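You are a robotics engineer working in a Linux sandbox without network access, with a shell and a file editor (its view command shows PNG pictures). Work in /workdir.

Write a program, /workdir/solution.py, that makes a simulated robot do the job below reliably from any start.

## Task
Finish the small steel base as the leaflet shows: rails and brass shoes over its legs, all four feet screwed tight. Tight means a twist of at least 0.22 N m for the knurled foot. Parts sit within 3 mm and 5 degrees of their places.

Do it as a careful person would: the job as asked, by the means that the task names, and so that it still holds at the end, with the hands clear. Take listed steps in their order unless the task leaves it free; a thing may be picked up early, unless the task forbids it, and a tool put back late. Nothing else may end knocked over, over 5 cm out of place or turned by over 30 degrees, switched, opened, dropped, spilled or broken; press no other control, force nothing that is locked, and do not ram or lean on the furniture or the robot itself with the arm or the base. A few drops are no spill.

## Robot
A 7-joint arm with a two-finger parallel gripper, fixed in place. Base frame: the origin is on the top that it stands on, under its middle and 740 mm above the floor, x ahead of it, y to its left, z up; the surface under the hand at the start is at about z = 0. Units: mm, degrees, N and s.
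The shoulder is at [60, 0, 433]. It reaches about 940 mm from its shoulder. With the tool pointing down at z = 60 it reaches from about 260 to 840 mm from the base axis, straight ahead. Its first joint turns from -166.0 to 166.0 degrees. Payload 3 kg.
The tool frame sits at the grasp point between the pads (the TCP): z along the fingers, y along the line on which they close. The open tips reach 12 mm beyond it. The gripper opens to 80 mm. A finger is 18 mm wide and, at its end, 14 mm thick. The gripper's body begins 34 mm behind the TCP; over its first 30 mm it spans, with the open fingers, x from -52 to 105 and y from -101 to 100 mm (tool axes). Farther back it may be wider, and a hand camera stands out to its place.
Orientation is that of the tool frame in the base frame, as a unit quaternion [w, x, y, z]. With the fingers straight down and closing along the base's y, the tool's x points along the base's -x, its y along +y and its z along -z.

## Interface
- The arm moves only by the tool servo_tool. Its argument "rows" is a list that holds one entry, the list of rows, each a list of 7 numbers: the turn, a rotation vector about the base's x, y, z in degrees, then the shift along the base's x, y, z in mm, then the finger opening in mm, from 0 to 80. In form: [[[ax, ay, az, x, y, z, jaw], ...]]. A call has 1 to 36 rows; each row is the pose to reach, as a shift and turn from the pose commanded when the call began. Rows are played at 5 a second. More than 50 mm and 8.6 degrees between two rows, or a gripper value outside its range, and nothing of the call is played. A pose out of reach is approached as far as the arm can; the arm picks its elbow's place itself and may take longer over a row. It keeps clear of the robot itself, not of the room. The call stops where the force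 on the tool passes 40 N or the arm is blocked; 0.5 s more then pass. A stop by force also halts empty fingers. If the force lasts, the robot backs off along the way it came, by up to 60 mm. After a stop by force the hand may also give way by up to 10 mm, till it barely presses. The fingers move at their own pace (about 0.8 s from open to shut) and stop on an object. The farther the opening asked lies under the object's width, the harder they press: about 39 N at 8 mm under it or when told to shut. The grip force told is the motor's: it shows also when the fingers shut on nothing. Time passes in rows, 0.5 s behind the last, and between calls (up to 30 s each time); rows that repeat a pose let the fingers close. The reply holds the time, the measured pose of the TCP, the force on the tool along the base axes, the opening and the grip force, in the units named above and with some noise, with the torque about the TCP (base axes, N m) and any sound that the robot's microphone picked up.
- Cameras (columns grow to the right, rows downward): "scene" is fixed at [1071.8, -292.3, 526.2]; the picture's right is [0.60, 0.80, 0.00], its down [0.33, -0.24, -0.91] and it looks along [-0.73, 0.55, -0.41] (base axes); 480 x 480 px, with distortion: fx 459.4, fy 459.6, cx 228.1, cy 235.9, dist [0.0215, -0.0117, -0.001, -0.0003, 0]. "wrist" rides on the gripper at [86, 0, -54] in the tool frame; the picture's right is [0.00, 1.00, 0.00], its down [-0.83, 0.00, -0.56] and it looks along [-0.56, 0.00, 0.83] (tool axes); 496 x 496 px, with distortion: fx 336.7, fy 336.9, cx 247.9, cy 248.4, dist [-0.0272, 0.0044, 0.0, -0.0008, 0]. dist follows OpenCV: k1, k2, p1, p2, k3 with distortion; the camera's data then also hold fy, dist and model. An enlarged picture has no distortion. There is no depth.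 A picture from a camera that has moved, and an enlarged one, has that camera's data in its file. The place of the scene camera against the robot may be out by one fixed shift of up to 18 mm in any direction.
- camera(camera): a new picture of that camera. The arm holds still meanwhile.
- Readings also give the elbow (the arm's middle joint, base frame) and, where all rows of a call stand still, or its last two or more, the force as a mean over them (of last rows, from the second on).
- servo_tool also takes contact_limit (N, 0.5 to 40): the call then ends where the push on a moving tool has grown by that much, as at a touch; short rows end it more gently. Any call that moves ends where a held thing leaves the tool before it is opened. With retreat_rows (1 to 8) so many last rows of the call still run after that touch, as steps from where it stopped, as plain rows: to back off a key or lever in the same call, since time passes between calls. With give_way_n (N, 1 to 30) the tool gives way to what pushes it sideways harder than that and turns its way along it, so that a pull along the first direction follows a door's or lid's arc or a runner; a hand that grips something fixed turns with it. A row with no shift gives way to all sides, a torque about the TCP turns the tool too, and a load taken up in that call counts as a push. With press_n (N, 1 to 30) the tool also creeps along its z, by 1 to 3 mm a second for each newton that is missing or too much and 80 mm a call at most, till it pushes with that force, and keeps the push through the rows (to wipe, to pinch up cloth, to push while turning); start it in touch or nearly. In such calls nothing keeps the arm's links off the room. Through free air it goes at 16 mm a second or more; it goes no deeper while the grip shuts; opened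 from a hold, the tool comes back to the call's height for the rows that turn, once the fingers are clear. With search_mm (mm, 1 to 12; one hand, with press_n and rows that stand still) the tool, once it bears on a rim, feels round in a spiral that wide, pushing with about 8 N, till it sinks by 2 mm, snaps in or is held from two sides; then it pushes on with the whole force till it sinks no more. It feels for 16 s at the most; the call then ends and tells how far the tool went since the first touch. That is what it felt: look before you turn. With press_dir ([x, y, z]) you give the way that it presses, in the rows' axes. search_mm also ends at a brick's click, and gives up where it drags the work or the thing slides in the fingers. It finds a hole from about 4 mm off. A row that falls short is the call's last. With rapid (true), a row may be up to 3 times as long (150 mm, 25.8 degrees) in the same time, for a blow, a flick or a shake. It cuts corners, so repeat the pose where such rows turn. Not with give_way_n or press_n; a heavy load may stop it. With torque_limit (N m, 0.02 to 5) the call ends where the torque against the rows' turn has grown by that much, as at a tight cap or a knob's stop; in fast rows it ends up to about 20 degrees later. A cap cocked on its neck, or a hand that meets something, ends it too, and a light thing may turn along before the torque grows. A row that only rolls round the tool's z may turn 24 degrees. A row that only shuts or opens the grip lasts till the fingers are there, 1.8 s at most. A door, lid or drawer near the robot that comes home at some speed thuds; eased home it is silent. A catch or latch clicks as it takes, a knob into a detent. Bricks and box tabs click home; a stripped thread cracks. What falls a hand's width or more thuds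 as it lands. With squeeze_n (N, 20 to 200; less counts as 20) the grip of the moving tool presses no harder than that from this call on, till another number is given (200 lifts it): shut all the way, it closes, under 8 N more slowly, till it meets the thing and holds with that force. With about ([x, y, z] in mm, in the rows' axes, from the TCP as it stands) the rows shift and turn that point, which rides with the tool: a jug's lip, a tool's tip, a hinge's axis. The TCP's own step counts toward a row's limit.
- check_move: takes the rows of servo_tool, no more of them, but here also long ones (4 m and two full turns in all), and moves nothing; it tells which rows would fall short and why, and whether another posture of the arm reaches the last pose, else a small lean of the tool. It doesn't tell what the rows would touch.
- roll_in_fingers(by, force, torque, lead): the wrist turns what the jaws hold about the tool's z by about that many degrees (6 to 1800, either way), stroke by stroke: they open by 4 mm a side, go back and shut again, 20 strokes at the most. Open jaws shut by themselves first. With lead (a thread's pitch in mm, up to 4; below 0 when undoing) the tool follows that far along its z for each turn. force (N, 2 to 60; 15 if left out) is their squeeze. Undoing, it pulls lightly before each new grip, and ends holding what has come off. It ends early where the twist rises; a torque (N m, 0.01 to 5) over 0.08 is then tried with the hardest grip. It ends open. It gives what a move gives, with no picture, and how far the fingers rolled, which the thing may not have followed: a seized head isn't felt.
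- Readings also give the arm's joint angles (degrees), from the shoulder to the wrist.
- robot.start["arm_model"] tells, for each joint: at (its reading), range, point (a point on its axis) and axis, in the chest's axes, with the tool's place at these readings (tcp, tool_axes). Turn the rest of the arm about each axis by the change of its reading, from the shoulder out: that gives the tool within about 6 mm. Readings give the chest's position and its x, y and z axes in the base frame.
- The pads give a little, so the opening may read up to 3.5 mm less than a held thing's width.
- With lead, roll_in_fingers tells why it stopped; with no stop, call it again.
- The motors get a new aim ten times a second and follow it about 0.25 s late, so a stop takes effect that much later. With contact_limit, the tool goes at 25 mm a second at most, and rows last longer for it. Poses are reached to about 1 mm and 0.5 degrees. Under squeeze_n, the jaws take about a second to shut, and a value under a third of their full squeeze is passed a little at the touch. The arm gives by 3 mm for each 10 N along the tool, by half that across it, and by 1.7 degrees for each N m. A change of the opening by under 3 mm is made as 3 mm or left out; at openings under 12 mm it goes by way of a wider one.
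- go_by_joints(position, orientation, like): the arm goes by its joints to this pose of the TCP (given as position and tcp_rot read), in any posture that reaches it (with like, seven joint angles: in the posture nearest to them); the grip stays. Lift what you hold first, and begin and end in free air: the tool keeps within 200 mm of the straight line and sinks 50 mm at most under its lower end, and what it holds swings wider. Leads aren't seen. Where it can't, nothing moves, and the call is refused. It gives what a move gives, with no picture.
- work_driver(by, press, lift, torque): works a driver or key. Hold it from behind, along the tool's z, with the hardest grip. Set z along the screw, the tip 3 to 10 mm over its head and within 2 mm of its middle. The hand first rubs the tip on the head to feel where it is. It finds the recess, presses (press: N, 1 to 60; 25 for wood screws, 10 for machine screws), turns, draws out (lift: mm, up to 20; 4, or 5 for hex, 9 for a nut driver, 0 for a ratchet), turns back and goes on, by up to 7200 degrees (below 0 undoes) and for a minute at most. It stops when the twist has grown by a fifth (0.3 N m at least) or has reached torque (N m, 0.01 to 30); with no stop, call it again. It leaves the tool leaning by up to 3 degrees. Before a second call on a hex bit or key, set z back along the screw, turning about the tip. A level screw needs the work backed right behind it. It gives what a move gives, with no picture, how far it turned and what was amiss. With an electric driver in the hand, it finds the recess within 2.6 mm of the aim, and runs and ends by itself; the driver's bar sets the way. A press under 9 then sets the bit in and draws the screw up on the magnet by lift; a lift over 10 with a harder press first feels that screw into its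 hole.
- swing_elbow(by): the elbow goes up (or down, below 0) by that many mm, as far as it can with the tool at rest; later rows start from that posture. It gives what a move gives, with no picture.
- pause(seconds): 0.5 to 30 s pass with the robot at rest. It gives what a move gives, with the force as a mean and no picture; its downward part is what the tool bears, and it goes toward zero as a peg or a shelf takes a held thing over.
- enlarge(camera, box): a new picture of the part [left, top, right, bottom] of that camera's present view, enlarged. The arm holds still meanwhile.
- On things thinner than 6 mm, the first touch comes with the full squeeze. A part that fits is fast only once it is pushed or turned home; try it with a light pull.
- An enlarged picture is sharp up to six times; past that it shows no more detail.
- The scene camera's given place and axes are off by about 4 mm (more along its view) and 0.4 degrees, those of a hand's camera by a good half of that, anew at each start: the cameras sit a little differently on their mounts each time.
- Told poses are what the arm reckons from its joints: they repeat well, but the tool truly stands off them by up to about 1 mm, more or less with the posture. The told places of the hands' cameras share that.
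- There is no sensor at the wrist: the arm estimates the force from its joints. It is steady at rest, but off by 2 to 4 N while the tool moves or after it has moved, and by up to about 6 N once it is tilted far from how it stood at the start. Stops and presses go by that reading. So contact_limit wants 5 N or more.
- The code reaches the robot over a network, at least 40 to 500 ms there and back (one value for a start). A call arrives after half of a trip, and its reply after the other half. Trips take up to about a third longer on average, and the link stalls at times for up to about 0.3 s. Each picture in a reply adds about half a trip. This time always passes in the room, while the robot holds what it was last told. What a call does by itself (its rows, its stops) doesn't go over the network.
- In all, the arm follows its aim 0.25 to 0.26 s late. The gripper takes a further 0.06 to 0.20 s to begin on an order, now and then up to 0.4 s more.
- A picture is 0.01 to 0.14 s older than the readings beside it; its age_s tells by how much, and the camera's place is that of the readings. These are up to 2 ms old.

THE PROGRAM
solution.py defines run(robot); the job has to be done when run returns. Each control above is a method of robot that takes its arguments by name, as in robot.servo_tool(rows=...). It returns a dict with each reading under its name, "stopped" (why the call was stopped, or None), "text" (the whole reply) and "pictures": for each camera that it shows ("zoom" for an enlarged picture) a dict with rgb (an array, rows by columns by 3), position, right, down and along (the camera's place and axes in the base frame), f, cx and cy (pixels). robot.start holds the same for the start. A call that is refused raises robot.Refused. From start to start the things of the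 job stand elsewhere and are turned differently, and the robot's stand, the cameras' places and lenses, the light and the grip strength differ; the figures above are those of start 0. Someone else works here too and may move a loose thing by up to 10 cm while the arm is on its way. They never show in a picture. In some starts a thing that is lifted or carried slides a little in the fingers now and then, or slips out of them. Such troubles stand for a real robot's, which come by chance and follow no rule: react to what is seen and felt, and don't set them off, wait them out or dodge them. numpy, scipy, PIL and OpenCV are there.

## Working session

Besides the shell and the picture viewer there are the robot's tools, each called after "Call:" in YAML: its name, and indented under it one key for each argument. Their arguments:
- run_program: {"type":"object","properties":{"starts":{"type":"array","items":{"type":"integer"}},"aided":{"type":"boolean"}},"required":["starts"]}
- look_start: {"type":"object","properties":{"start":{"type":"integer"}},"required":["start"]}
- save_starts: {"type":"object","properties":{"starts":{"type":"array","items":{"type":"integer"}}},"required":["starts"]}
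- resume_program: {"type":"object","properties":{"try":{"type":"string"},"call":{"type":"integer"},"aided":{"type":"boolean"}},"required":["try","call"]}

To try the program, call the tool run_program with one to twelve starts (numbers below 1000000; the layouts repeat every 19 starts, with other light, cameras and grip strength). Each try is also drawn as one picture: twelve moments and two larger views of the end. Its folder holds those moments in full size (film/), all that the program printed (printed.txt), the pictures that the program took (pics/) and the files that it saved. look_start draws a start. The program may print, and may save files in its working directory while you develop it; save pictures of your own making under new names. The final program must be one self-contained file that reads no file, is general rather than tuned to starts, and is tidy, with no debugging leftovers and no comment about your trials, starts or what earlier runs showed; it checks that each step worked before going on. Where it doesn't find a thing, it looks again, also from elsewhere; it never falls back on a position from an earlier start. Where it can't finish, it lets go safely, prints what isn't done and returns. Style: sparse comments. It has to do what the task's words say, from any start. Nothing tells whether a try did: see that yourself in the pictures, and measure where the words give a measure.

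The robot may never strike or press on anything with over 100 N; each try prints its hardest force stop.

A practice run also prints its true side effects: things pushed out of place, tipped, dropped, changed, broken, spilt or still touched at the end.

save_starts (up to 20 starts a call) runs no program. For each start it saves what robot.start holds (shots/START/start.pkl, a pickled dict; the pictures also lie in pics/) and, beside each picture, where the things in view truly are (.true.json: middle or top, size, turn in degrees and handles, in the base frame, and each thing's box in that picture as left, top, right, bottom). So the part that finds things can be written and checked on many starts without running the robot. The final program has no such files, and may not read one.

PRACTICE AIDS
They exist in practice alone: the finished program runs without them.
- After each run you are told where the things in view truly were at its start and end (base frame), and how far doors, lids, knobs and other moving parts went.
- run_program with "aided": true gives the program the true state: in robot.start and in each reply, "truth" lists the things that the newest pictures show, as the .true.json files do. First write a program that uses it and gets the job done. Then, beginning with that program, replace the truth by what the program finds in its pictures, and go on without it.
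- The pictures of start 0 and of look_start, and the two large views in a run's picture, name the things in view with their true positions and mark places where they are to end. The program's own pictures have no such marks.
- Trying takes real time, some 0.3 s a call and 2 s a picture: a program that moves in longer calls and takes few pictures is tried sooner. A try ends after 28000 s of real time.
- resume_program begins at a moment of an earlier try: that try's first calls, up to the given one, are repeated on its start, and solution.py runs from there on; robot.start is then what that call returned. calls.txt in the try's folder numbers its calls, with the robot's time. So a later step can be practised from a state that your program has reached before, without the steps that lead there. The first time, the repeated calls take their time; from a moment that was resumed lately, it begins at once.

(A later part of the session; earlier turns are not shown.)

```bash
cd /workdir/dev; cat p4_plan.py
```

```text
# ---------------------------------------------------------------- planning

TIPPING, PINCH = 108, 15  # a lean at which a part on its head falls over; the wall at a rail's end
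CARRY = 215.0


def cheapest(options, judge, enough=12):
    """options are (cost, ...); judge refuses one, or gives a further cost and its result. Gives both for the best."""
    best = None
    for cost, *option in sorted(options, key=lambda o: o[0]):
        if best and (cost >= best[0] - 1 or not enough):
            break
        verdict = judge(*option)
        enough -= bool(verdict)
        if verdict and (not best or cost + verdict[0] < best[0]):
            best = cost + verdict[0], verdict[1]
    return best


def depth(tilt):
    """How far the fingertips reach below the grasp point."""
    return 12 * np.cos(np.radians(tilt)) + 9.5 * abs(np.sin(np.radians(tilt)))


def askance(kind, grip):
    """How far the fingers close off square to the part's sides; a part taken askance turns between them."""
    y = grip.axis(1)
    return max(np.degrees(np.arcsin(min(abs(y[2]), 1))), 0 if kind is FOOT else abs(wrap(bearing(y), 90)))


class Grasp:
    """grip is the tool's pose in the part's frame; lifts are the moves, in the room's frame, that free the part."""

    def __init__(self, part, grip, width, jaw, lifts):
        self.part, self.grip, self.width, self.jaw, self.lifts = part, grip, width, jaw, lifts
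        self.square = askance(part.kind, grip) < 8


class Planner:
    def __init__(self, arm, room):
        self.arm, self.room, self.refused = arm, room, []

    def approach(self, pose):
        """The way in to a grasp: from where it is last looked at, down, and then along the fingers."""
        near = pose + pose.axis(2) * -38
        look = Pose([*near.p[:2], pose.p[2] + 62], pose.R)
        return [self.arm.unfold(look), self.arm.unfold(near, FOLDED + 3), pose]

    def clearance(self, poses, jaw, solids, held=None, own=()):
        """The least room that the hand, and the points held in it, have along the poses."""
        least = 30.0
        for pose in poses:
            palm = pose(PALM)
            least = min(least, palm[:, 2].min(), gap(palm, [*solids, *own], least),
                        gap(pose(finger_skin(round(jaw))), solids, least) + 3.5)
            if held is not None:
                least = min(least, gap(pose(held), solids, least) + 3.5)
            if least < 0:
                break
        return least

    def arm_room(self, postures, solids):
        """The least room that the arm's links have in these postures."""
        return min(min(gap(points, solids, 30), points[:, 2].min()) for points in map(self.arm.links, postures))

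    def rehearse(self, joints, poses, solids):
        """The least room that the arm's links have along the poses, and the joint angles at their end."""
        postures = None if joints is None else self.arm.trace(joints, poses)
        return (-99, None) if postures is None else (self.arm_room(postures, solids), postures[-1])

    def descend(self, poses, jaw, solids, own=()):
        """A cost for coming down along these poses, and the joint angles there. None where it can't be done."""
        arm, spare = self.arm, min(map(self.arm.spare, poses))
        room = self.clearance(poses[::-1], jaw, solids, own=own) if spare > 0 else 0
        if room < 4.5:
            return None
        top = arm.above(poses[0])
        down = arm.arc(top, poses[0])
        if self.clearance(down, jaw, solids) < 4.5:
            return None
        links, joints = self.rehearse(arm.posture(top), down + straight(*poses), solids)
        if links < 4.5:
            return None
        return max(25 - spare, 0) / 2 + 2 * max(11 - min(room, links), 0) + max(abs(joints[4]) - 45, 0) / 8, joints

    def carries(self, pose, near, small):
        """Ways to carry a part to the pose, the best first: a small one round the frame, where the hand can't reach."""
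        arm, base = self.arm, self.room.base
        corners = [arm.unfold(arm.unpolar(np.r_[arm.polar(Pose(p))[:3], arm.polar(pose)[3:]]))
                   for p in base(np.sign(LEGS) * [180, 135, 0] + UP * (CARRY - LEG_TOP))]
        detours = [()] + small * [*((c,) for c in corners), *((corners[i], corners[i - k]) for i in range(4) for k in (1, 3))]
        ways = [()] * near + [(arm.above(arm.goal, radius, CARRY), *detour, arm.above(pose, radius, CARRY))
                              for detour in detours for radius in (330, 430) if all(arm.spare(c) > 0 for c in detour)]

        def cost(path):
            points = base.inv()([p.p for p in [arm.goal, *path]])
            over = (np.abs(points[1:] + points[:-1])[:, :2] / 2 < (150, 105)).all(1)
            return np.linalg.norm(np.diff(points, axis=0), axis=1) @ (1 + 7 * over)

        return sorted((arm.arc(arm.goal, *marks, pose, mm=35) for marks in ways), key=cost)[:8]

    def route(self, pose, then, jaw, solids, held):
        """A free way to the pose, from which the arm can go on along then.

        Gives the poses to play first, the pose and posture to swing to (or None), and the poses to play last.
        """
        arm, pace = self.arm, 45.0 if held is None else 35.0
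        need = min(self.clearance([arm.goal, pose], jaw, solids, held) - 1.5, 14)

        def room(joints, path, then=()):
            links, joints = self.rehearse(joints, path, solids)
            if links > -99 and then and arm.trace(joints, then) is None:
                return -99, None
            return min(links, self.clearance(path, jaw, solids, held)), joints

        def options():
            tidy = arm.posture(arm.above(arm.goal))
            if tidy is not None and abs(wrap(arm.joints[0] - tidy[0])) < 50:
                near = norm((pose.p - arm.goal.p)[:2]) < 280 and angle(pose.R, arm.goal.R) < (60 if held is None else 15)
                direct = [arm.arc(arm.goal, pose, mm=pace)] * near
                for path in direct if held is None else self.carries(pose, near, bool(np.abs(held).max() < 70)):
                    free, joints = room(arm.joints, path, then)
                    if free > -99 and abs(joints[2]) < 60 and abs(joints[4]) < 100:
                        yield free, (path, None, [])
            for z, (first, last) in itertools.product((CRUISE, CRUISE + 70), ((330, 330), (430, 330), (430, 430), (520, 520))):
                start, end = arm.above(arm.goal, first, z), arm.above(pose, last, z)
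                up, down, there = arm.arc(arm.goal, start, mm=pace), arm.arc(end, pose, mm=pace), arm.posture(end)
                for path in [up + arm.arc(start, end, mm=pace)] * (held is not None) + [up]:
                    free, joints = room(arm.joints, path)
                    if joints is not None and there is not None:
                        swing = np.linspace(joints, there, 3 + int(np.abs(there - joints).max() / 9))
                        free = min(free, self.arm_room(swing, solids), room(there, down, then)[0],
                                   self.clearance(list(map(arm.place, swing)), jaw, solids, held))
                        yield free, (path, (end, there), down)

        best = -99, None
        for option in options():
            best = max(best, option, key=lambda o: o[0])
            if best[0] >= need:
                break
        note('route', round(best[0]), round(need), best[1] and (len(best[1][0]), best[1][1] is not None, len(best[1][2]))) if best[0] < need else 0  # DBG
        return best[1] if best[0] >= min(need, 3) else None

    def holds(self, part):
        """Ways to take the part: cost, tool pose, width between the pads, and whether it can be fitted so."""
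        kind, pose = part.kind, part.pose
        if kind in RAILS:
            end = kind.size[0] / 2 - 28
            for turn, hole, tilt in itertools.product((0, 180), range(32, int(2 * end - 25), 6), (10, 0, 20, -10, 30, 40)):
                grasp = pose * spin(rz(turn)) * Pose([end - hole, 0, depth(tilt) - 12.2], tool(180, tilt))
                cost = abs(tilt - 10) / 3 + abs(hole - 68) / 8 + max(abs(end - hole) - 60, 0) / 4
                yield cost, grasp, 44, 44 <= hole <= 80 and tilt >= 0
            return
        standing, skin = abs(part.lean - 90) > 55, part.skin(4)
        first = pose.yaw if standing else bearing(pose.axis(2))
        floor = RACK.size[2] * (kind is FOOT and part.middle[2] > 29)
        height = part.middle[2] + standing * (9.3 if kind is SHOE else 3 * (part.lean < 45))
        for yaw, tilt in itertools.product(range(0, 360, 15), (0, 7, -7, 15, -15, 24, -24, 33, 42, 49, 56)):
            R = tool(first + yaw, tilt)
            span = (skin - part.middle) @ R.apply([0, 1, 0])
            point = part.middle + R.apply([0, (span.max() + span.min()) / 2, 0])
            point[2] = max(height, floor + depth(tilt) + 2.2)
            grip = pose.inv() * Pose(point, R)
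            axis, off = grip.R.inv().apply(UP), askance(kind, grip)
            askew, limit = slant(-axis), 58 if axis[0] < 0 else 44 if kind is FOOT else 35
            cost = abs(tilt) / 6 + min(askew, 180 - askew) / 4 + min(off / 4, 11) * (off > 8) + 6 * (off > 8 and not standing)
            for back in (0, 6)[:1 + (not floor and (tilt > 30 or part.lean < 15))]:
                width = np.ptp(span) if off > 8 else kind.size[1]
                yield cost + back, Pose(point, R) * Pose([0, 0, -back]), round(width), askew < limit and off < 8

    def seat(self, kind, grip, jaw, chosen=None):
        """The best open slot for a part held so. Gives the cost, and the slot's number and the part's turn in it."""
        solids = self.room.solids(*self.room.loose)
        turns = range(0, 360, 180 if kind in RAILS else 90 if kind is SHOE else 30)

        def judge(i, turn):
            pose = self.room.slot(kind, i) * spin(rz(turn)) * grip
            found = self.descend([pose + UP * 100, pose + UP * 45, pose], jaw, solids)
            return found and (found[0], (i, turn))

        def roll(i, turn):
            return abs(self.arm.polar(self.room.slot(kind, i) * spin(rz(turn)) * grip)[3] - 20)

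        return cheapest([(roll(i, turn) / 50 - 8 * ((i, turn) == chosen), i, turn)
                         for i in self.room.open_slots(kind) for turn in turns], judge)

    def lifts(self, part, pose, joints, width, solids):
        """How to get the part up and away; from under the robot's plate it has to go sideways first."""
        arm, skin = self.arm, part.skin()
        skin = skin[np.min([s.distance(skin) for s in solids], axis=0) > -1]
        held, need = pose.inv()(skin), min(gap(skin, solids) + 2.5, 9)
        options = [(abs(rise - 90) / 100, [Pose(arm.unfold(pose + UP * z).p - pose.p) for z in (25, rise)])
                   for rise in (90, 160, 40)]
        options += [(2 + back / 40, [Pose(UP * 6), *(Pose(p.p - pose.p) for p in (aside, arm.unfold(aside + UP * 70)))])
                    for back in (25, 50) for aside in [pose + UP * 6 + pose.axis(2) * -back] if slant(-pose.axis(2)) > 20]
        if gap(skin, STAND, 70) < 70:
            pitches = (0, 15, 25, 35) if part.kind in RAILS else (0,)
            for pitch, yaw, shift, up in itertools.product(pitches, range(0, 360, 45), (20, 35, 50, 70, 90, 115), (10, 26)):
                out = rz(part.pose.yaw + yaw).apply([1, 0, 0])
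                if (not pitch or yaw % 180 == 0) and out @ (part.middle - arm.shoulder) > 0:
                    heel = Pose(part.middle - out * part.kind.size[0] / 2)
                    free = heel * Pose(out * shift + UP * up, Rot.from_rotvec(np.cross(out, UP) * pitch, degrees=True)) * heel.inv()
                    options += [(3 + shift / 15 + pitch / 12 + (rise + up) / 200, [Pose(UP * (up - 2)), free, free + UP * rise + out * on])
                                for rise, on in ((70, 0), (70, 20), (140, 20))]

        def judge(moves):
            marks = [pose] + [m * pose for m in moves]
            if min(map(arm.spare, marks)) < 0 or self.clearance(marks[::-1], width, solids, held) < min(need, 4.5):
                return None
            path = straight(*marks, mm=22)
            if self.clearance(path, width, solids, held) < min(need, 4.5):
                return None
            path += arm.arc(marks[-1], arm.above(marks[-1], 430 if part.kind is LONG else 330))
            room = self.clearance(path[3:], width, solids, held)
            links, after = self.rehearse(joints, path, solids) if room > min(need, 4.5) else (0, None)
            return links > 4.5 and abs(after[4]) < 90 and (max(min(need + 4, 13) - room, 0) / 2, moves)

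        return cheapest(options, judge, 4)

    def grasp(self, part, to_fit=True, without=(), suits=None):
        """The best grasp of a part, one that it can be fitted with if so asked. Gives the cost and the grasp."""
        solids, own = self.room.solids(part, *without), part.solids()

        def judge(pose, width, play):
            if any(norm(pose.p - p.p) < 12 and angle(pose.R, p.R) < 8 for p in self.refused):
                return None
            if self.clearance([pose], part.kind.size[1], solids) < 4:
                return None
            found, grip = self.descend(self.approach(pose), width + play, solids, own), part.pose.inv() * pose
            seat = found and (self.seat(part.kind, grip, width + 10) if to_fit else (0,))
            lifts = seat and self.lifts(part, pose, found[1], width, solids)
            if lifts and (suits is None or suits(grip)):
                return found[0] + seat[0] + lifts[0], Grasp(part, grip, width, width + play, lifts[1])
            return None

        options = [(cost + abs(self.arm.polar(pose)[3] - 20) / 50 + extra, pose, width, play)
                   for cost, pose, width, fits in self.holds(part) if fits or not to_fit
                   for extra, play in ((0, 14), (2, 9), (6, 5))]
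        return cheapest(options, judge, 6)

    def berth(self, part, grip, lean, away_from=None, handy=True):
        """A tool pose that sets the held part down on bare table at that lean (None: any); if handy, ready to be fitted."""
        held, solids = grip.inv(), self.room.solids(part)
        misfits = {t: 0 if lean is None else abs(slant(tool(0, t).apply(held.axis(2))) - lean) for t in range(-58, 59)}
        tilt = min(misfits, key=lambda t: misfits[t] + abs(t) / 500)
        if misfits[tilt] > 5:
            return None
        room, need = self.room.elbow_room(solids), 14 if part.kind in RAILS else 42
        ticks = np.arange(-400, 401, 25)
        spots = part.middle * [1, 1, 0] + np.array([[x, y, 0] for x in ticks for y in ticks])
        spots = spots[np.abs(np.linalg.norm((spots - self.arm.shoulder)[:, :2], axis=1) - 530) < 200]
        if away_from:
            spots = spots[np.min([s.distance(spots) for s in away_from.solids()], axis=0) > 130]
        options, now = [], (part.pose * grip).R
        for yaw in range(0, 360, 15 if part.kind in RAILS else 45):
            there = Part(part.kind, spin(tool(yaw, tilt)) * held)
            skin = there.skin(20)
            origin = -np.r_[there.middle[:2], skin[:, 2].min()]
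            least = room(spots[:, None] + skin + origin).min(1)
            options += [(norm(spot - part.middle) + angle(tool(yaw, tilt), now) / 2 + 2 * max(need + 30 - free, 0),
                         Pose(spot + origin, tool(yaw, tilt))) for spot, free in zip(spots, least) if free > need]
        checks = 25
        for _, pose in sorted(options, key=lambda o: o[0])[:1500]:
            found = self.descend([pose + UP * 130, pose + UP * 60, pose], 62, solids)
            if found and found[0] < (1 if abs(tilt) < 20 else 9):
                there = Part(part.kind, pose * held)
                if lean == TIPPING:
                    there.pose = part.kind.lying(there.middle, bearing(there.pose.axis(2)), *part.kind.rests[1])
                if not handy or self.grasp(there, without=[part]):
                    return pose
                checks -= 1
                if not checks:
                    break
        return None

    def pinches(self, part):
        """Ways to pinch a rail's end, with one finger in its hole: cost and tool pose."""
        for turn, yaw, tilt in itertools.product((0, 180), (90, -90), (0, 10, -10, 18, -18, 24, -24, 30, 36)):
            end = part.pose * spin(rz(turn)) * Pose([part.kind.size[0] / 2 - 7.5, 0, 0], rz(yaw))
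            yield abs(tilt) / 4, end * Pose([7 * np.sin(np.radians(tilt)), 0, depth(tilt) - 9.5], tool(0, tilt))

    def tow(self, part, without=()):
        """For a rail that can't be gripped across: a pinch whose lifts slide it over the table to a better place."""
        arm, solids, skin = self.arm, self.room.solids(part, *without), part.skin(15)
        bare, need = self.room.elbow_room(), min(gap(skin, solids) - 1, 8)
        pinches = [(cost + found[0], pose, found[1]) for cost, pose in self.pinches(part)
                   if not any(norm(pose.p - p.p) < 12 and angle(pose.R, p.R) < 4 for p in self.refused)
                   for found in [self.descend(self.approach(pose), PINCH + 12, solids)] if found]
        pinches.sort(key=lambda p: p[0])

        def worth(there):
            radius = norm((there.middle - arm.shoulder)[:2])
            return max(radius - 700, 420 - radius, 0) / 4 + max(110 - gap(there.skin(30), solids, 110), 0) / 8

        options = []
        for length, way, turn in itertools.product((30, 55, 80, 110, 150), range(0, 360, 30), (0, 12, -12, 25, -25, 45, -45)):
            move = Pose(part.middle + rz(part.pose.yaw + way).apply([length, 0, 0]), rz(turn)) * Pose(-part.middle)
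            there = Part(part.kind, move * part.pose)
            if worth(there) < worth(part) + 3 and bare(move(skin)).min() >= min(bare(skin).min(), 15):
                options.append((worth(there) + length / 40 + abs(turn) / 12, move, there))
        fallback, checks = None, 8
        for _, move, there in sorted(options, key=lambda o: o[0]):
            for _, pose, joints in pinches[:6]:
                path = straight(pose, move * pose, mm=20, deg=4)
                if (min(gap((p * pose.inv())(skin), solids) for p in path) < need
                        or self.clearance(path + self.approach(path[-1]), PINCH + 12, solids) < 6
                        or self.rehearse(joints, path + self.approach(path[-1])[::-1], solids)[0] < 6):
                    continue
                found = Grasp(part, part.pose.inv() * pose, PINCH, PINCH + 12, [Pose(UP * 2.5), move + UP * 2.5])
                after, checks = self.grasp(there, without=[part, *without]), checks - 1
                if after and after[0] < 14:
                    return found
                fallback = max(fallback or (-999,), (-after[0] if after else -worth(there) - 100, found), key=lambda f: f[0])
                break
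            if not checks:
                break
        return fallback and fallback[1]

    def shut_in(self, part):
        """Whether a shoe or foot will be much harder to take once the rails are on."""
        if part.kind in RAILS or gap(part.skin(), Part(BASE, self.room.base).solids(), 100) >= 100:
            return False
        later = copy.copy(self.room)
        later.filled = {(kind, i) for kind in SLOTS for i in range(len(SLOTS[kind]))}
        now = self.grasp(part, False, self.room.loose)
        then = now and Planner(self.arm, later).grasp(part, False, self.room.loose, lambda grip: slant(-grip.axis(2)) < 35)
        return bool(now) and (not then or then[0] > now[0] + 12)

    def blockers(self, part):
        """The loose parts that have to go before this one can be got at."""
        def free(without):
            return self.grasp(part, False, without) or (part.kind in RAILS and self.tow(part, without))

        gaps = {p: gap(part.skin(), p.solids(), 160) for p in self.room.loose if p is not part}
        near = sorted((p for p in gaps if gaps[p] < 160), key=lambda p: -gaps[p])
        if not free(near):
            return []
        for other in list(near):
            if free([p for p in near if p is not other]):
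                near.remove(other)
        return near[::-1]
```

```bash
cd /workdir/dev; sed -n 1,270p p5_job.py
```

```text
# ---------------------------------------------------------------- the job

ENTRY = {LONG: 60.0, SHORT: 46.0, SHOE: 32.0, FOOT: 15.0}  # height over its slot at which a part meets the leg
EMPTY = 9.0  # shut fingers that are open less than this hold nothing
THREAD, STROKE, SQUEEZE = 6.0, 150.0, 28.0  # at this squeeze the pads slip on a foot only once it is tight


class Job:
    def __init__(self, robot):
        self.robot, self.arm = robot, Arm(robot)
        self.eyes = Eyes(self.arm)
        self.room = Room(self.eyes)
        self.planner = Planner(self.arm, self.room)
        self.held, self.grip, self.aimed, self.tight = None, None, None, set()
        self.early = 7  # moves left for clearing the base's surroundings before the first rail
        scene = View(robot.start["pictures"]["scene"])
        self.bench, self.front = scene.ground(120) * [1, 1, 0], scene.eye

    def go(self, pose, jaw=None, rest=4, then=()):
        """Through free air to a pose, in a posture from which the arm can go on along then."""
        arm, held = self.arm, self.held and Part(self.held.kind, self.grip.inv()).skin(14)
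        route = arm.spare(pose) > -5 and self.planner.route(pose, then, max(arm.opening, jaw or 0), self.room.solids(self.held), held)
        if not route:
            raise Blocked("no free way for the hand was found")
        path, swing, onward = route
        if swing:
            arm.play(path, jaw)
            arm.swing(*swing)
            path = onward
        arm.play(path + [pose] * rest, jaw)
        if rest > 2:
            arm.trim()

    def overlook(self, point):
        """Takes the camera high over the point, or as near to that as the arm has room. Tells whether it got there."""
        arm, (radius, way, *_) = self.arm, self.arm.polar(Pose(point))
        for radius in np.clip(radius, 340, 680) + np.arange(0, 160, 30):
            point = arm.unpolar(np.r_[radius, np.clip(way, -115, 115), np.zeros(5)]).p
            with contextlib.suppress(Blocked):
                self.go(self.eyes.post(point, bearing(point - arm.shoulder) + 180, 34, 780, 0), jaw=80)
                return True
        return False

    def survey(self, *kinds):
        """Looks over the table from one place after another till all parts of these kinds are known."""
        spots = [(0, -130), (-250, -90), (250, -90), (0, -340), (0, 30), (-330, -330), (330, -330)]
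        for n, (x, y) in enumerate(spots):
            if self.overlook(self.room.base([x, y, 0])):
                self.room.scan(0.6 if n else 1.0)
                if not any(self.room.missing(kind) > 0 for kind in kinds):
                    return

    def fix_base(self, pairs):
        """Takes the base's pose from points in its frame and where they were seen."""
        own, seen = (np.array(p) for p in zip(*pairs))
        R, a, b = self.room.base.R, own - own.mean(0), seen - seen.mean(0)
        if len(own) > 1:
            R = rz(np.degrees(np.arctan2(np.cross(a, b)[:, 2].sum(), (a * b)[:, :2].sum())))
        if np.abs(R.apply(a) - b)[:, :2].max() > 4:
            return False
        self.room.base = Pose(seen.mean(0) - R.apply(own.mean(0)), R)
        return True

    def find_base(self):
        room, before = self.room, self.room.base
        kind, z = BASE, 22
        rails = [SLOTS[k][i] for k, i in room.filled if k is LONG]
        if rails:
            edges = join(*((slot(LONG.edges[0]), LONG.edges[1]) for slot in rails))
            kind, z = Kind("base", BASE.size, edges, yaws=before.yaw + np.arange(-45, 46, 3), least=0.3, apart=40), 94
        centre = self.bench if before is None else before.p
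        for shift in ((0, 0), (-110, 0), (0, 150), (0, -150), (140, 0)):
            if not self.overlook(centre + rz(bearing(centre)).apply([*shift, 0])):
                continue
            view = self.eyes.wide()
            for pose in Plan(view, view.ground(z), 520, 2.0, STAND + view.fingers).peaks(kind)[:2]:
                backward = pose.axis(1) @ (self.front - pose.p) > 0 if before is None else pose.axis(0) @ before.axis(0) < 0
                room.base = Pose([*pose.p[:2], LEG_TOP], pose.R * rz(180 * backward))
                if room.fit_rails(self.eyes.zoom(room.base(LEGS - 40 * UP), 40)) if rails else self.fit_rings(view):
                    return
                room.base = before
        raise Trouble("the base wasn't found")

    def fit_rings(self, view):
        legs = [leg for leg in LEGS if not hidden(view.eye, self.room.base(leg)[None], view.fingers, 4)[0]]
        pairs = [(leg, self.eyes.spot(RING, self.room.base(leg), 14)) for leg in legs]
        pairs = [(leg, found[0]) for leg, found in pairs if found]
        return len(pairs) >= 3 and self.fix_base(pairs)

    def sight(self, kind, point, R, twice=True):
        """Measures a round thing with the hand turned by R: from two sides, so that errors of the camera's place cancel."""
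        solids, camera = self.room.solids(self.held), self.eyes.expected(spin(R))
        held = self.held and Part(self.held.kind, self.grip.inv())
        rim, skin, options = point + circle(kind.size[0] / 2 + 4, z=1.5, n=8)[0], held and held.skin(14), []
        for u, v in itertools.product((0, -0.3, 0.3, -0.55, 0.55), (-0.55, -0.35, -0.15, 0.05)):
            ray = camera.axes @ [u, v, 1] / norm([u, v, 1])
            for distance in (130, 160, 195, 240) if slant(-ray) < 56 else ():
                pose = Pose(point - ray * distance - camera.eye, R)
                near = fingers(self.arm.opening, pose) + (Part(held.kind, pose * held.pose).solids() if held else [])
                if (self.arm.spare(pose) > 5 and not hidden(pose.p + camera.eye, rim, near, 2).any()
                        and not hidden(pose.p + camera.eye, rim + UP * 2, solids, 0).any()
                        and self.planner.clearance([pose], self.arm.opening, solids, skin) > 15):
                    options.append((distance / 8 + slant(-ray) / 3 + 10 * abs(u), ray, pose))
                    break
        lines = []
        while options and len(lines) < 1 + twice:
            option = min(options, key=lambda o: o[0] + sum(2 * max(28 - np.degrees(norm(o[1] - r)), 0) for _, r in lines))
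            options = [o for o in options if norm(o[1] - option[1]) > 0.25]
            self.go(option[2])
            found = self.eyes.spot(kind, point, 8) or (None if lines else self.eyes.spot(kind, point, 30))
            if found:
                point = found[0]
                lines.append((found[1].eye, (point - found[1].eye) / norm(point - found[1].eye)))
        if not lines and R.apply([1, 0, 0])[2] < -0.3:
            return self.sight(kind, point, R * ry(20), twice)
        if not lines:
            raise Missing(f"the {kind.name} wasn't seen")
        across = [np.eye(3) - np.outer(ray, ray) for _, ray in lines]
        return np.linalg.solve(sum(across) + 0.001 * np.eye(3), sum(a @ eye for a, (eye, _) in zip(across, lines)) + 0.001 * point)

    def examine(self, part):
        """Looks at a fallen part from nearby: at a shoe's end, at a foot's side. From above their poses look alike."""
        solids, axis = self.room.solids(part), bearing(part.pose.axis(2)) + 90 * (part.kind is FOOT)
        for (tilt, slope), distance, turn, aside in itertools.product(((0, 38), (14, 22), (34, 0)), (280, 420), (0, 180), (0, 30, -30)):
            pose = self.eyes.post(part.middle, axis + turn + aside, tilt, distance, slope)
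            if hidden(pose(self.arm.camera.p), part.skin(15), solids).mean() < 0.1 and self.planner.descend([pose], 80, solids):
                with contextlib.suppress(Blocked):
                    self.go(pose, jaw=80)
                    part = self.room.review(part)
                    break
        if part:
            part.examined = True

    def check_grip(self):
        """Looks at how the part lies in the fingers now. Tells whether it was made out."""
        part, arm = self.held, self.arm
        if arm.opening < EMPTY:
            raise Trouble(f"the {part.kind.name} isn't in the fingers")
        view = self.eyes.wide() if part.kind in RAILS else self.eyes.zoom((arm.at * self.grip.inv())([0, 0, -17]), 36)
        part.pose = arm.at * self.grip.inv()
        share, pose = fit_held(view, part.kind, part.pose, arm.at, self.room.solids(part) if part.kind is FOOT else ())
        note('grip', round(share, 2), (arm.at.inv() * pose * self.grip).p, round(slant(part.pose.R.inv().apply(pose.axis(2))), 1))  # DBG
        if share > part.kind.sure - 0.04:
            part.pose, self.grip = pose, pose.inv() * arm.at
        return share > part.kind.sure - 0.04

    def take(self, grasp):
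        """Shuts the fingers on a part. Gives the tool's pose, or None where the grasp has to be planned anew."""
        arm, room, planner, part = self.arm, self.room, self.planner, grasp.part
        note('PICK', part.kind.name, part.middle.round(0), round(part.lean), 'grip', grasp.grip.p.round(0), 'tilt', round(slant(-(part.pose * grasp.grip).axis(2))), 'jaw', grasp.jaw, 'lifts', len(grasp.lifts))  # DBG
        planned = part.pose * grasp.grip
        way = planner.approach(planned)
        onward = straight(*way, *(m * planned for m in grasp.lifts))
        self.go(way[0], jaw=grasp.jaw, then=onward)
        if not arm.can_follow(onward):
            planner.refused.append(planned)
            return None
        view = self.eyes.wide()
        for other in room.loose:
            skin = other.skin(12)
            if other is not part and gap(planned(finger_skin(grasp.jaw)), other.solids()) < 12 and view.shows(skin).mean() > 0.3:
                room.locate(other, view)
        if not room.locate(part, view):
            if part.kind in RAILS:
                room.loose.remove(part)
            elif room.review(part):
                return None
            raise Trouble(f"the {part.kind.name} isn't where it was")
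        holds = planner.pinches(part) if grasp.width == PINCH else planner.holds(part)
        pose = min((hold[1] for hold in holds), key=lambda p: norm(p.p - planned.p) + angle(p.R, planned.R))
        way = planner.approach(pose)
        if planner.clearance(way[1:], grasp.jaw, room.solids(part)) < 3.8:
            note('no room')  # DBG
            return None
        if arm.feel(*way[1:], limit=7) and norm(arm.at.p - pose.p) > 2.5 and arm.feel(pose, limit=6):
            if norm(arm.at.p - pose.p) > 3:
                planner.refused.append(planned)
                arm.move(way[1], way[0], mm=15)
                raise Trouble(f"the fingers met something on the way to the {part.kind.name}")
        arm.grip(0, squeeze_n=200)
        note('shut', arm.opening)  # DBG
        if not (grasp.width - 6 if grasp.square else EMPTY) < arm.opening < grasp.width + 2.5:
            arm.grip(grasp.jaw)
            arm.move(way[1], way[0], mm=15)
            raise Trouble(f"the fingers missed the {part.kind.name}")
        return pose

    def pick(self, grasp):
        part, pose = grasp.part, self.take(grasp)
        if pose:
            self.held, self.grip = part, part.pose.inv() * self.arm.at
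            self.arm.move(*(m * pose for m in grasp.lifts), mm=18, deg=4, rest=2)
            if grasp.square:
                self.check_grip()
        return bool(pose)

    def tow(self, part):
        """Slides a rail to a better place. Tells whether there was a way to try."""
        arm, grasp = self.arm, self.planner.tow(part)
        pose = grasp and self.take(grasp)
        if pose:
            arm.move(*(m * pose for m in grasp.lifts), mm=8, deg=2, rest=1)
            part.pose = grasp.lifts[-1] * part.pose + UP * -2.5
            arm.grip(grasp.jaw)
            arm.move(*self.planner.approach(arm.goal)[1::-1], mm=15)
            self.survey(part.kind)
        return bool(grasp)

    def let_go(self, jaw=0):
        self.arm.grip(max(round(self.arm.opening + 12), jaw))
        self.held = None
        self.arm.move(self.arm.goal + UP * 85, mm=18, rest=3)

    def set_down(self, *leans, **wishes):
        """Puts the held part on bare table, at the first of these leans that can be had."""
        part = self.held
        for lean, wishes in [(leans[0], wishes)] + [(lean, dict(handy=False)) for lean in (*leans, None)]:
            pose = self.planner.berth(part, self.grip, lean, **wishes)
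            if pose:
                break
        else:
            raise Trouble(f"there is no room to put the {part.kind.name} down")
        note('SET DOWN', lean, pose.p.round(0))  # DBG
        self.go(pose + UP * 60, rest=2, then=straight(pose + UP * 60, pose))
        self.arm.move(pose + UP * 18, mm=15)
        self.arm.feel(pose + UP * -2, limit=5)
        if self.arm.at.p[2] > pose.p[2] + 8:
            self.arm.feel(pose + UP * -2, limit=6)
        part.pose = self.arm.at * self.grip.inv()
        if lean == TIPPING:
            part.pose = part.kind.lying(part.middle, bearing(part.pose.axis(2)), *part.kind.rests[1])
        self.let_go(0 if part.kind in RAILS else 62)

    def sink(self, seat, entry, enough):
        """Lowers the held part to this pose, circling a little where it catches. Tells whether it got near enough."""
        arm, goal, lowest, stalls = self.arm, seat * self.grip, np.inf, 0
        while stalls < 4:
            arm.feel(goal, limit=6 if stalls < 2 else 9)
            height = arm.at.p[2] - goal.p[2]
            note('sink', round(height, 1), (arm.at.p - goal.p)[:2])  # DBG
            if height < enough:
                return True
            stalls, lowest, entered = 0 if height < lowest - 2.5 else stalls + 1, min(lowest, height), height < entry - 7
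            if entered:
                goal = Pose([*arm.at.p[:2], goal.p[2]], goal.R)
            if stalls in (1, 3):
                centre, radius = goal + UP * (height - 1.5), 1.5 if entered else 2.8
                arm.play([centre + rz(1200 * s).apply([radius * np.sin(np.pi * s), 0, 0]) for s in np.linspace(0, 1, 34)],
                         may_stop=True)
        return False

    def marks(self, kind, i, turn, grip):
        """What can be measured to find this slot, the nearest first: its kind and its place in the base's frame."""
        if kind in RAILS:
            slot = SLOTS[kind][i] * spin(rz(turn))
            return [(RING, slot([s * (kind.size[0] / 2 - 28), 0, 0]) * [1, 1, 0]) for s in np.array([1, -1]) * np.sign(grip.axis(0)[0])]
        return [(BORE, SLOTS[SHOE][k].p) if (SHOE, k) in self.room.filled else (RING, LEGS[k])
                for k in (i, *(k for k in (3 - i, i ^ 1, i ^ 2) if (FOOT, k) not in self.room.filled))]

    def aim(self, kind, grip):
        """Chooses the slot for a part held so and, unless that was just done, measures the base there.

        Gives the slot's number, the part's pose in it, and the nearest mark.
        """
        room, found = self.room, self.planner.seat(kind, grip, kind.size[1] + 10, self.aimed)
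        if not found:
            raise Trouble(f"the {kind.name} can't be fitted as it lies in the fingers")
        i, turn = found[1]
        slot, marks = SLOTS[kind][i] * spin(rz(turn)), self.marks(kind, i, turn, grip)
        if self.aimed != (i, turn):
```

```bash
cd /workdir/dev; sed -n 271,520p p5_job.py; cat full.sh stress.sh dbg.py stress.py
```

```text
            (mark, own), R = marks[0], (room.base * slot * grip).R
            pairs = [(own, self.sight(mark, room.base(own), R))]
            shift = pairs[0][1] - room.base(own)
            if len(marks) > 1 and (kind in RAILS or norm(shift[:2]) > 3.5):
                pairs.append((marks[1][1], self.sight(marks[1][0], room.base(marks[1][1]) + shift, R, False)))
            note('SLOT', i, turn, [(seen - room.base(own)).round(1) for own, seen in pairs])  # DBG
            if not self.fix_base(pairs):
                raise Trouble("the legs aren't where they were")
            self.fix_base(pairs[:1])
            self.aimed = i, turn
        return i, room.base * slot, marks[0]

    def install(self):
        part, kind, arm, room = self.held, self.held.kind, self.arm, self.room
        for attempt in range(4):
            i, seat, (mark, own) = self.aim(kind, self.grip)
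            over, self.aimed = (seat + UP * (ENTRY[kind] + 28)) * self.grip, None
            self.go(over, then=straight(over, seat * self.grip))
            found = self.eyes.spot(mark, room.base(own), 6)
            note('mark', kind.name, found and (found[0] - room.base(own)).round(1))  # DBG
            if not attempt and not (found and norm(found[0] - room.base(own)) < 3):
                continue
            if not self.check_grip():
                raise Trouble(f"the {kind.name} wasn't made out in the fingers")
            if kind is FOOT:
                seat = Pose(seat.p, Rot.align_vectors([UP], [part.pose.axis(2)])[0] * part.pose.R)
            arm.move((seat + UP * (ENTRY[kind] + 5)) * self.grip, mm=5, deg=1.5, rest=2)
            note('over', (seat.inv() * arm.at * self.grip.inv()).p, round(wrap((arm.at * self.grip.inv()).yaw - seat.yaw), 2))  # DBG
            rest, enough = (THREAD - 1, 2.5) if kind is FOOT else (0.5, 4.5)
            home = self.sink(seat + UP * rest, ENTRY[kind] - rest, enough)
            if home and kind not in RAILS:
                self.check_grip()
                note('entered', round(part.pose.p[2] - seat.p[2], 1), round(part.lean, 1))  # DBG
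                home = part.pose.p[2] - seat.p[2] < 5.5 + THREAD * (kind is FOOT) and part.lean < 12
            if home:
                self.let_go()
                room.loose.remove(part)
                if kind is FOOT:
                    room.filled.add((kind, i))
                elif not self.seated(kind, i):
                    room.dropped = True
                    raise Trouble(f"the {kind.name} wasn't seen in its place")
                return
            arm.move(arm.goal + UP * (seat.p[2] + ENTRY[kind] + 25 - (arm.at * self.grip.inv()).p[2]), mm=5, rest=2)
            self.check_grip()
        raise Trouble(f"the {kind.name} didn't go onto its leg")

    def seated(self, kind, i):
        """Looks whether a part sits in this slot, and notes it."""
        there = self.foot_height(i) is not None if kind is FOOT else self.room.holds(kind, i)
        if there:
            self.room.filled.add((kind, i))
        return there

    def hand_over(self, kind, i, roll):
        return tool(bearing(self.room.slot(kind, i).p - self.arm.shoulder) + roll)

    def foot_height(self, i):
        """Measures how far over its slot a foot stands, and the base by it. None where there is no foot."""
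        slot = self.room.slot(FOOT, i)
        try:
            top = self.sight(HEAD, slot.p + UP * THREAD / 2, self.hand_over(FOOT, i, 45))
        except Missing:
            return None
        height = top[2] - slot.p[2]
        note('foot', i, top - slot.p)  # DBG
        if not -4 < height < THREAD + 9:
            return None
        self.fix_base([(SLOTS[FOOT][i].p + UP * height, top)])
        return height

    def screw(self, i):
        """Turns a foot that stands in its leg till it is down and tight."""
        arm, room, firm = self.arm, self.room, False
        for _ in range(5):
            height = self.foot_height(i)
            if height is None:
                room.filled.discard((FOOT, i))
                raise Trouble("the foot wasn't seen in its leg")
            if firm and height < 2.5:
                self.tight.add(i)
                return
            grasp = Pose(room.slot(FOOT, i).p + UP * max(height - 9.5, -3.5), self.hand_over(FOOT, i, 45))
            ends = [Pose(grasp.p - UP * s * 0.26, rz(-s * STROKE / 2) * grasp.R) for s in (-1, 1)]
            self.go(grasp + UP * 35, jaw=50, then=straight(grasp + UP * 35, grasp, *ends))
            if arm.feel(grasp, limit=7) and arm.at.p[2] > grasp.p[2] + 3 and arm.feel(grasp, limit=7):
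                raise Trouble("the fingers met something on the way to the foot")
            if firm:
                self.strokes(*ends[::-1], 4)
            firm = self.strokes(*ends, 26)
            arm.grip(50)
            arm.move(arm.goal + UP * 45, mm=15)
        raise Trouble("a foot didn't get tight")

    def strokes(self, start, end, most):
        """Turns the foot stroke by stroke, in short ones once it resists. Tells whether it kept on resisting."""
        arm, free, twists = self.arm, [], []
        for _ in range(most):
            turns = int(angle(arm.goal.R, start.R) / 22) + 1
            arm.play([arm.goal] * 2 + [blend(arm.goal, start, (t + 1) / turns) for t in range(turns)], jaw=48)
            free.append(arm.twist)
            arm.grip(0, squeeze_n=SQUEEZE)
            if not 30 < arm.opening < 40:
                raise Trouble("the fingers missed the foot")
            for k in range(0, 10, 2):
                arm.play([blend(start, end, (k + t) / 10) for t in (1, 2)])
                twists.append(arm.twist)
                if k and len(free) > 2 and np.mean(twists[-3:]) - np.mean(free) > 0.17:
                    break
            note('stroke', round(free[-1], 2), np.array(twists[-1 - k // 2:]), arm.opening, (arm.at.p - arm.goal.p))  # DBG
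            if len(twists) >= 18 and np.mean(twists[-18:]) - np.mean(free) > 0.17:
                return True
        return False

    def shift(self, part, lean=None, **wishes):
        """Puts a part elsewhere, by default lying as it does now. Tells whether there was a way to try."""
        lean = part.rest if lean is None else lean
        found = self.planner.grasp(part, False, suits=lambda grip: self.planner.berth(part, grip, lean, **wishes))
        if found and self.pick(found[1]):
            self.set_down(lean, **wishes)
            self.survey(part.kind)
        return bool(found)

    def make_way(self, parts, **wishes):
        """Moves one of the parts to where it is easier to take, or else what is in its way."""
        parts = sorted(parts, key=lambda p: norm(p.middle - self.arm.shoulder))
        for part in parts:
            if part.rest == 180 and (self.shift(part, TIPPING, **wishes) or self.shift(part, handy=False, away_from=part)):
                return
            if part.rest == 55 and self.shift(part, 0, **wishes) or part.rest < 180 and self.shift(part, **wishes):
                return
        if any(self.tow(part) for part in parts if part.kind in RAILS):
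            return
        for part in parts:
            for other in self.planner.blockers(part):
                if self.shift(other, away_from=part, handy=False) or (other.kind in RAILS and self.tow(other)):
                    return
        self.planner.refused.clear()
        raise Trouble(f"no way was found to take the {parts[0].kind.name}")

    def advance(self, kind):
        """One step towards having all parts of the kind in place."""
        if self.room.missing(kind) > 0:
            self.survey(kind)
        if not self.room.parts(kind):
            raise Trouble(f"no loose {kind.name} was found")
        fallen = next((p for p in self.room.loose if p.kind not in RAILS and p.lean > 15 and not p.examined), None)
        if fallen:
            return self.examine(fallen)
        shut_in = self.early and not self.room.filled and next(filter(self.planner.shut_in, self.room.loose), None)
        self.early = self.early - 1 if shut_in else 0
        if shut_in:
            return self.make_way([shut_in], away_from=Part(BASE, self.room.base))
        grasps = [g for g in map(self.planner.grasp, self.room.parts(kind)) if g]
        if not grasps:
            return self.make_way(self.room.parts(kind))
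        grasp = min(grasps, key=lambda g: g[0])[1]
        self.aim(kind, grasp.grip)
        if self.pick(grasp):
            self.install()

    def empty_hand(self):
        """Puts down what is still held, and raises the hand clear."""
        arm = self.arm
        arm.play([arm.goal] * 2, may_stop=True)
        if self.held and arm.opening < EMPTY:
            self.room.loose.remove(self.held)
            self.held, self.room.dropped = None, True
        if not self.held and not arm.jaw:
            arm.grip(round(arm.opening + 12))
        arm.move(arm.goal + UP * np.clip(250 - arm.goal.p[2], 0, 80 if arm.spare(arm.goal + UP * 80) > 0 else 25), mm=8, may_stop=True)
        if self.held:
            self.held.pose = arm.at * self.grip.inv()
            self.set_down(*(tilt for tilt, _ in self.held.kind.rests), handy=False)

    def recover(self, kind):
        """After trouble: empties the hand and takes stock of the base, its slots and the loose parts."""
        self.aimed = None
        self.empty_hand()
        self.find_base()
        self.survey()
        if self.room.missing(kind) > 0:
            for i in self.room.open_slots(kind):
                self.go(Pose(self.room.slot(kind, i).p + UP * (170 if kind in RAILS else 70), self.hand_over(kind, i, 0)), jaw=80)
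                self.seated(kind, i)

    def prepare(self, tries=3):
        """Finds the base, checks the hand's camera on it, and finds the parts."""
        room = self.room
        try:
            self.find_base()
            room.fixed = STAND + [Solid(*ranges, room.base * pose) for *ranges, pose in BEHIND]
            rings = sorted(room.base(LEGS), key=lambda r: abs(norm((r - self.arm.shoulder)[:2]) - 500))
            self.eyes.calibrate(rings[3 - tries], self.go)
            self.find_base()
            self.survey(*SLOTS)
        except (Trouble, self.robot.Refused) as trouble:
            if tries == 1:
                raise
            print(f"{trouble}; looking again")
            self.prepare(tries - 1)

    def work(self):
        room = self.room
        self.prepare()
        note('FOUND', [(p.kind.name[:5], *p.middle.round().astype(int).tolist(), round(p.lean)) for p in room.loose])  # DBG
        for kind in SLOTS:
            troubled = False
            for _ in range(36):
                standing = [i for k, i in room.filled if k is FOOT and i not in self.tight]
                if not standing and not room.open_slots(kind):
                    break
                try:
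                    if troubled:
                        self.recover(kind)
                    troubled = False
                    if standing:
                        self.screw(standing[0])
                    elif room.open_slots(kind):
                        self.advance(kind)
                except (Trouble, self.robot.Refused) as trouble:
                    print(f"{trouble}; looking again")
                    troubled = True
            if room.open_slots(kind):
                return

    def finish(self):
        try:
            self.empty_hand()
            self.go(self.arm.above(self.arm.goal, height=380), jaw=80, rest=1)
        except (Trouble, self.robot.Refused) as trouble:
            print(f"while clearing the hand: {trouble}")
        left = [f"{len(self.room.open_slots(kind))} x {kind.name} not fitted" for kind in SLOTS if self.room.open_slots(kind)]
        left += [f"{4 - len(self.tight)} x foot not screwed tight"] * (len(self.tight) < 4)
        print("Not done: " + ", ".join(left) if left else "The base is finished.")


def run(robot):
    job = Job(robot)
    try:
        job.work()
    except (Trouble, robot.Refused) as trouble:
        print(trouble)
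    finally:
        job.finish()
#!/bin/bash
cd /workdir/dev; ./mk.sh p0_head.py p1_vision.py p2_arm.py p3_room.py p4_plan.py p5_job.py "$@"
#!/bin/bash
cd /workdir/dev; ./full.sh; cat stress.py >> ../solution.py; python3 -m py_compile ../solution.py


import pickle as _pk, time as _time
np.set_printoptions(suppress=True,linewidth=250,precision=2)
_LOG=[];_CALLS=[];_NOTES=[]
def note(*a): _NOTES.append(f"{SPY.n} t={SPY.last['t']:.0f} c={_time.process_time():.0f} "+' '.join(map(str,a)))
_print=print
class _Abort(BaseException): pass
_MAXT=9
def print(*a):
    note('PRINT',*a); _print(*a)
    if sum('looking again' in n for n in _NOTES)==_MAXT and 'looking again' in str(a): Job.finish=lambda s:None; raise _Abort
class _Spy:
    def __init__(s,r): s.r=r; s.start=r.start; s.Refused=r.Refused; s.n=0; s.last=r.start; s.truth={}
    def __getattr__(s,name):
        f=getattr(s.r,name)
        def g(**kw):
            rep=f(**kw); s.n+=1
            if 'position' in rep: s.last=rep
            for p in rep.get('pictures',{}).values():
                _LOG.append(dict(p,rgb=cv2.imencode('.jpg',p['rgb'],[1,97])[1],n=s.n,tag='wide' if name=='camera' else 'zoom',truth=rep.get('truth'),tcp=s.last['position'],quat=s.last['tcp_rot'],opening=s.last['opening']))
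            if rep.get('stopped') and 'as much as was asked' not in rep['stopped'] and name=='servo_tool': note('STOPPED',rep['stopped'])
            if any(k.startswith(('sound','heard')) for k in rep): note('SOUND',[(k,v) for k,v in rep.items() if k.startswith(('sound','heard'))])
            _CALLS.append(f"{s.n} {name} { {k:v for k,v in kw.items() if k!='rows'} } rows={len(kw['rows'][0]) if 'rows' in kw else ''} | "+' ; '.join(l for l in rep['text'].split('\n') if not l.startswith(('chest','elbow','joints allow'))))
            return rep
        return g
_run=run
def run(robot):
    global SPY
    SPY=_Spy(robot); t0=_time.time()
    try: _run(SPY)
    except _Abort: pass
    finally:
        note('real',round(_time.time()-t0))
        _pk.dump(_LOG,open('log.pkl','wb')); open('spy.txt','w').write('\n'.join(_CALLS)); open('notes.txt','w').write('\n'.join(_NOTES)+'\n')

# practice only: opens the fingers now and then to exercise the recovery; no screwing
_MAXT=14
_rng=None; _DROP={'in':None,'n':0}
_pick=Job.pick
def _pick2(self,grasp):
    global _rng,JOB
    JOB=self
    if _rng is None: _rng=np.random.default_rng(int(abs(self.arm.camera.p[0])*1e4+abs(self.arm.home[0])*100))
    _DROP['in']=None
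    if _DROP['n']<6 and _rng.random()<0.3: _DROP['in']=(0,_rng.uniform(.45,1)) if _rng.random()<0.6 else (1,_rng.uniform(.1,1))
    return _pick(self,grasp)
Job.pick=_pick2
_play=Arm.play
def _play2(self,poses,*a,**k):
    d=_DROP['in']
    if d and JOB.held and len(poses)>3 and not k:
        if d[0]: _DROP['in']=(0,d[1])
        else:
            _DROP['in']=None; _DROP['n']+=1
            _play(self,poses[:max(int(len(poses)*d[1]),1)],*a)
            note('DROP',JOB.held.kind.name,JOB.room.base.inv()(self.at.p).round()+UP*140)
            _play(self,[self.goal]*2,jaw=round(self.opening+10)); _play(self,[self.goal]*6,jaw=0); self.goal=self.at
            raise Trouble('the held thing left the tool')
    return _play(self,poses,*a,**k)
Arm.play=_play2
def _screw(self,i):
    if self.foot_height(i) is None:
        self.room.filled.discard((FOOT,i)); raise Trouble("the foot wasn't seen in its leg")
    self.tight.add(i)
Job.screw=_screw
```

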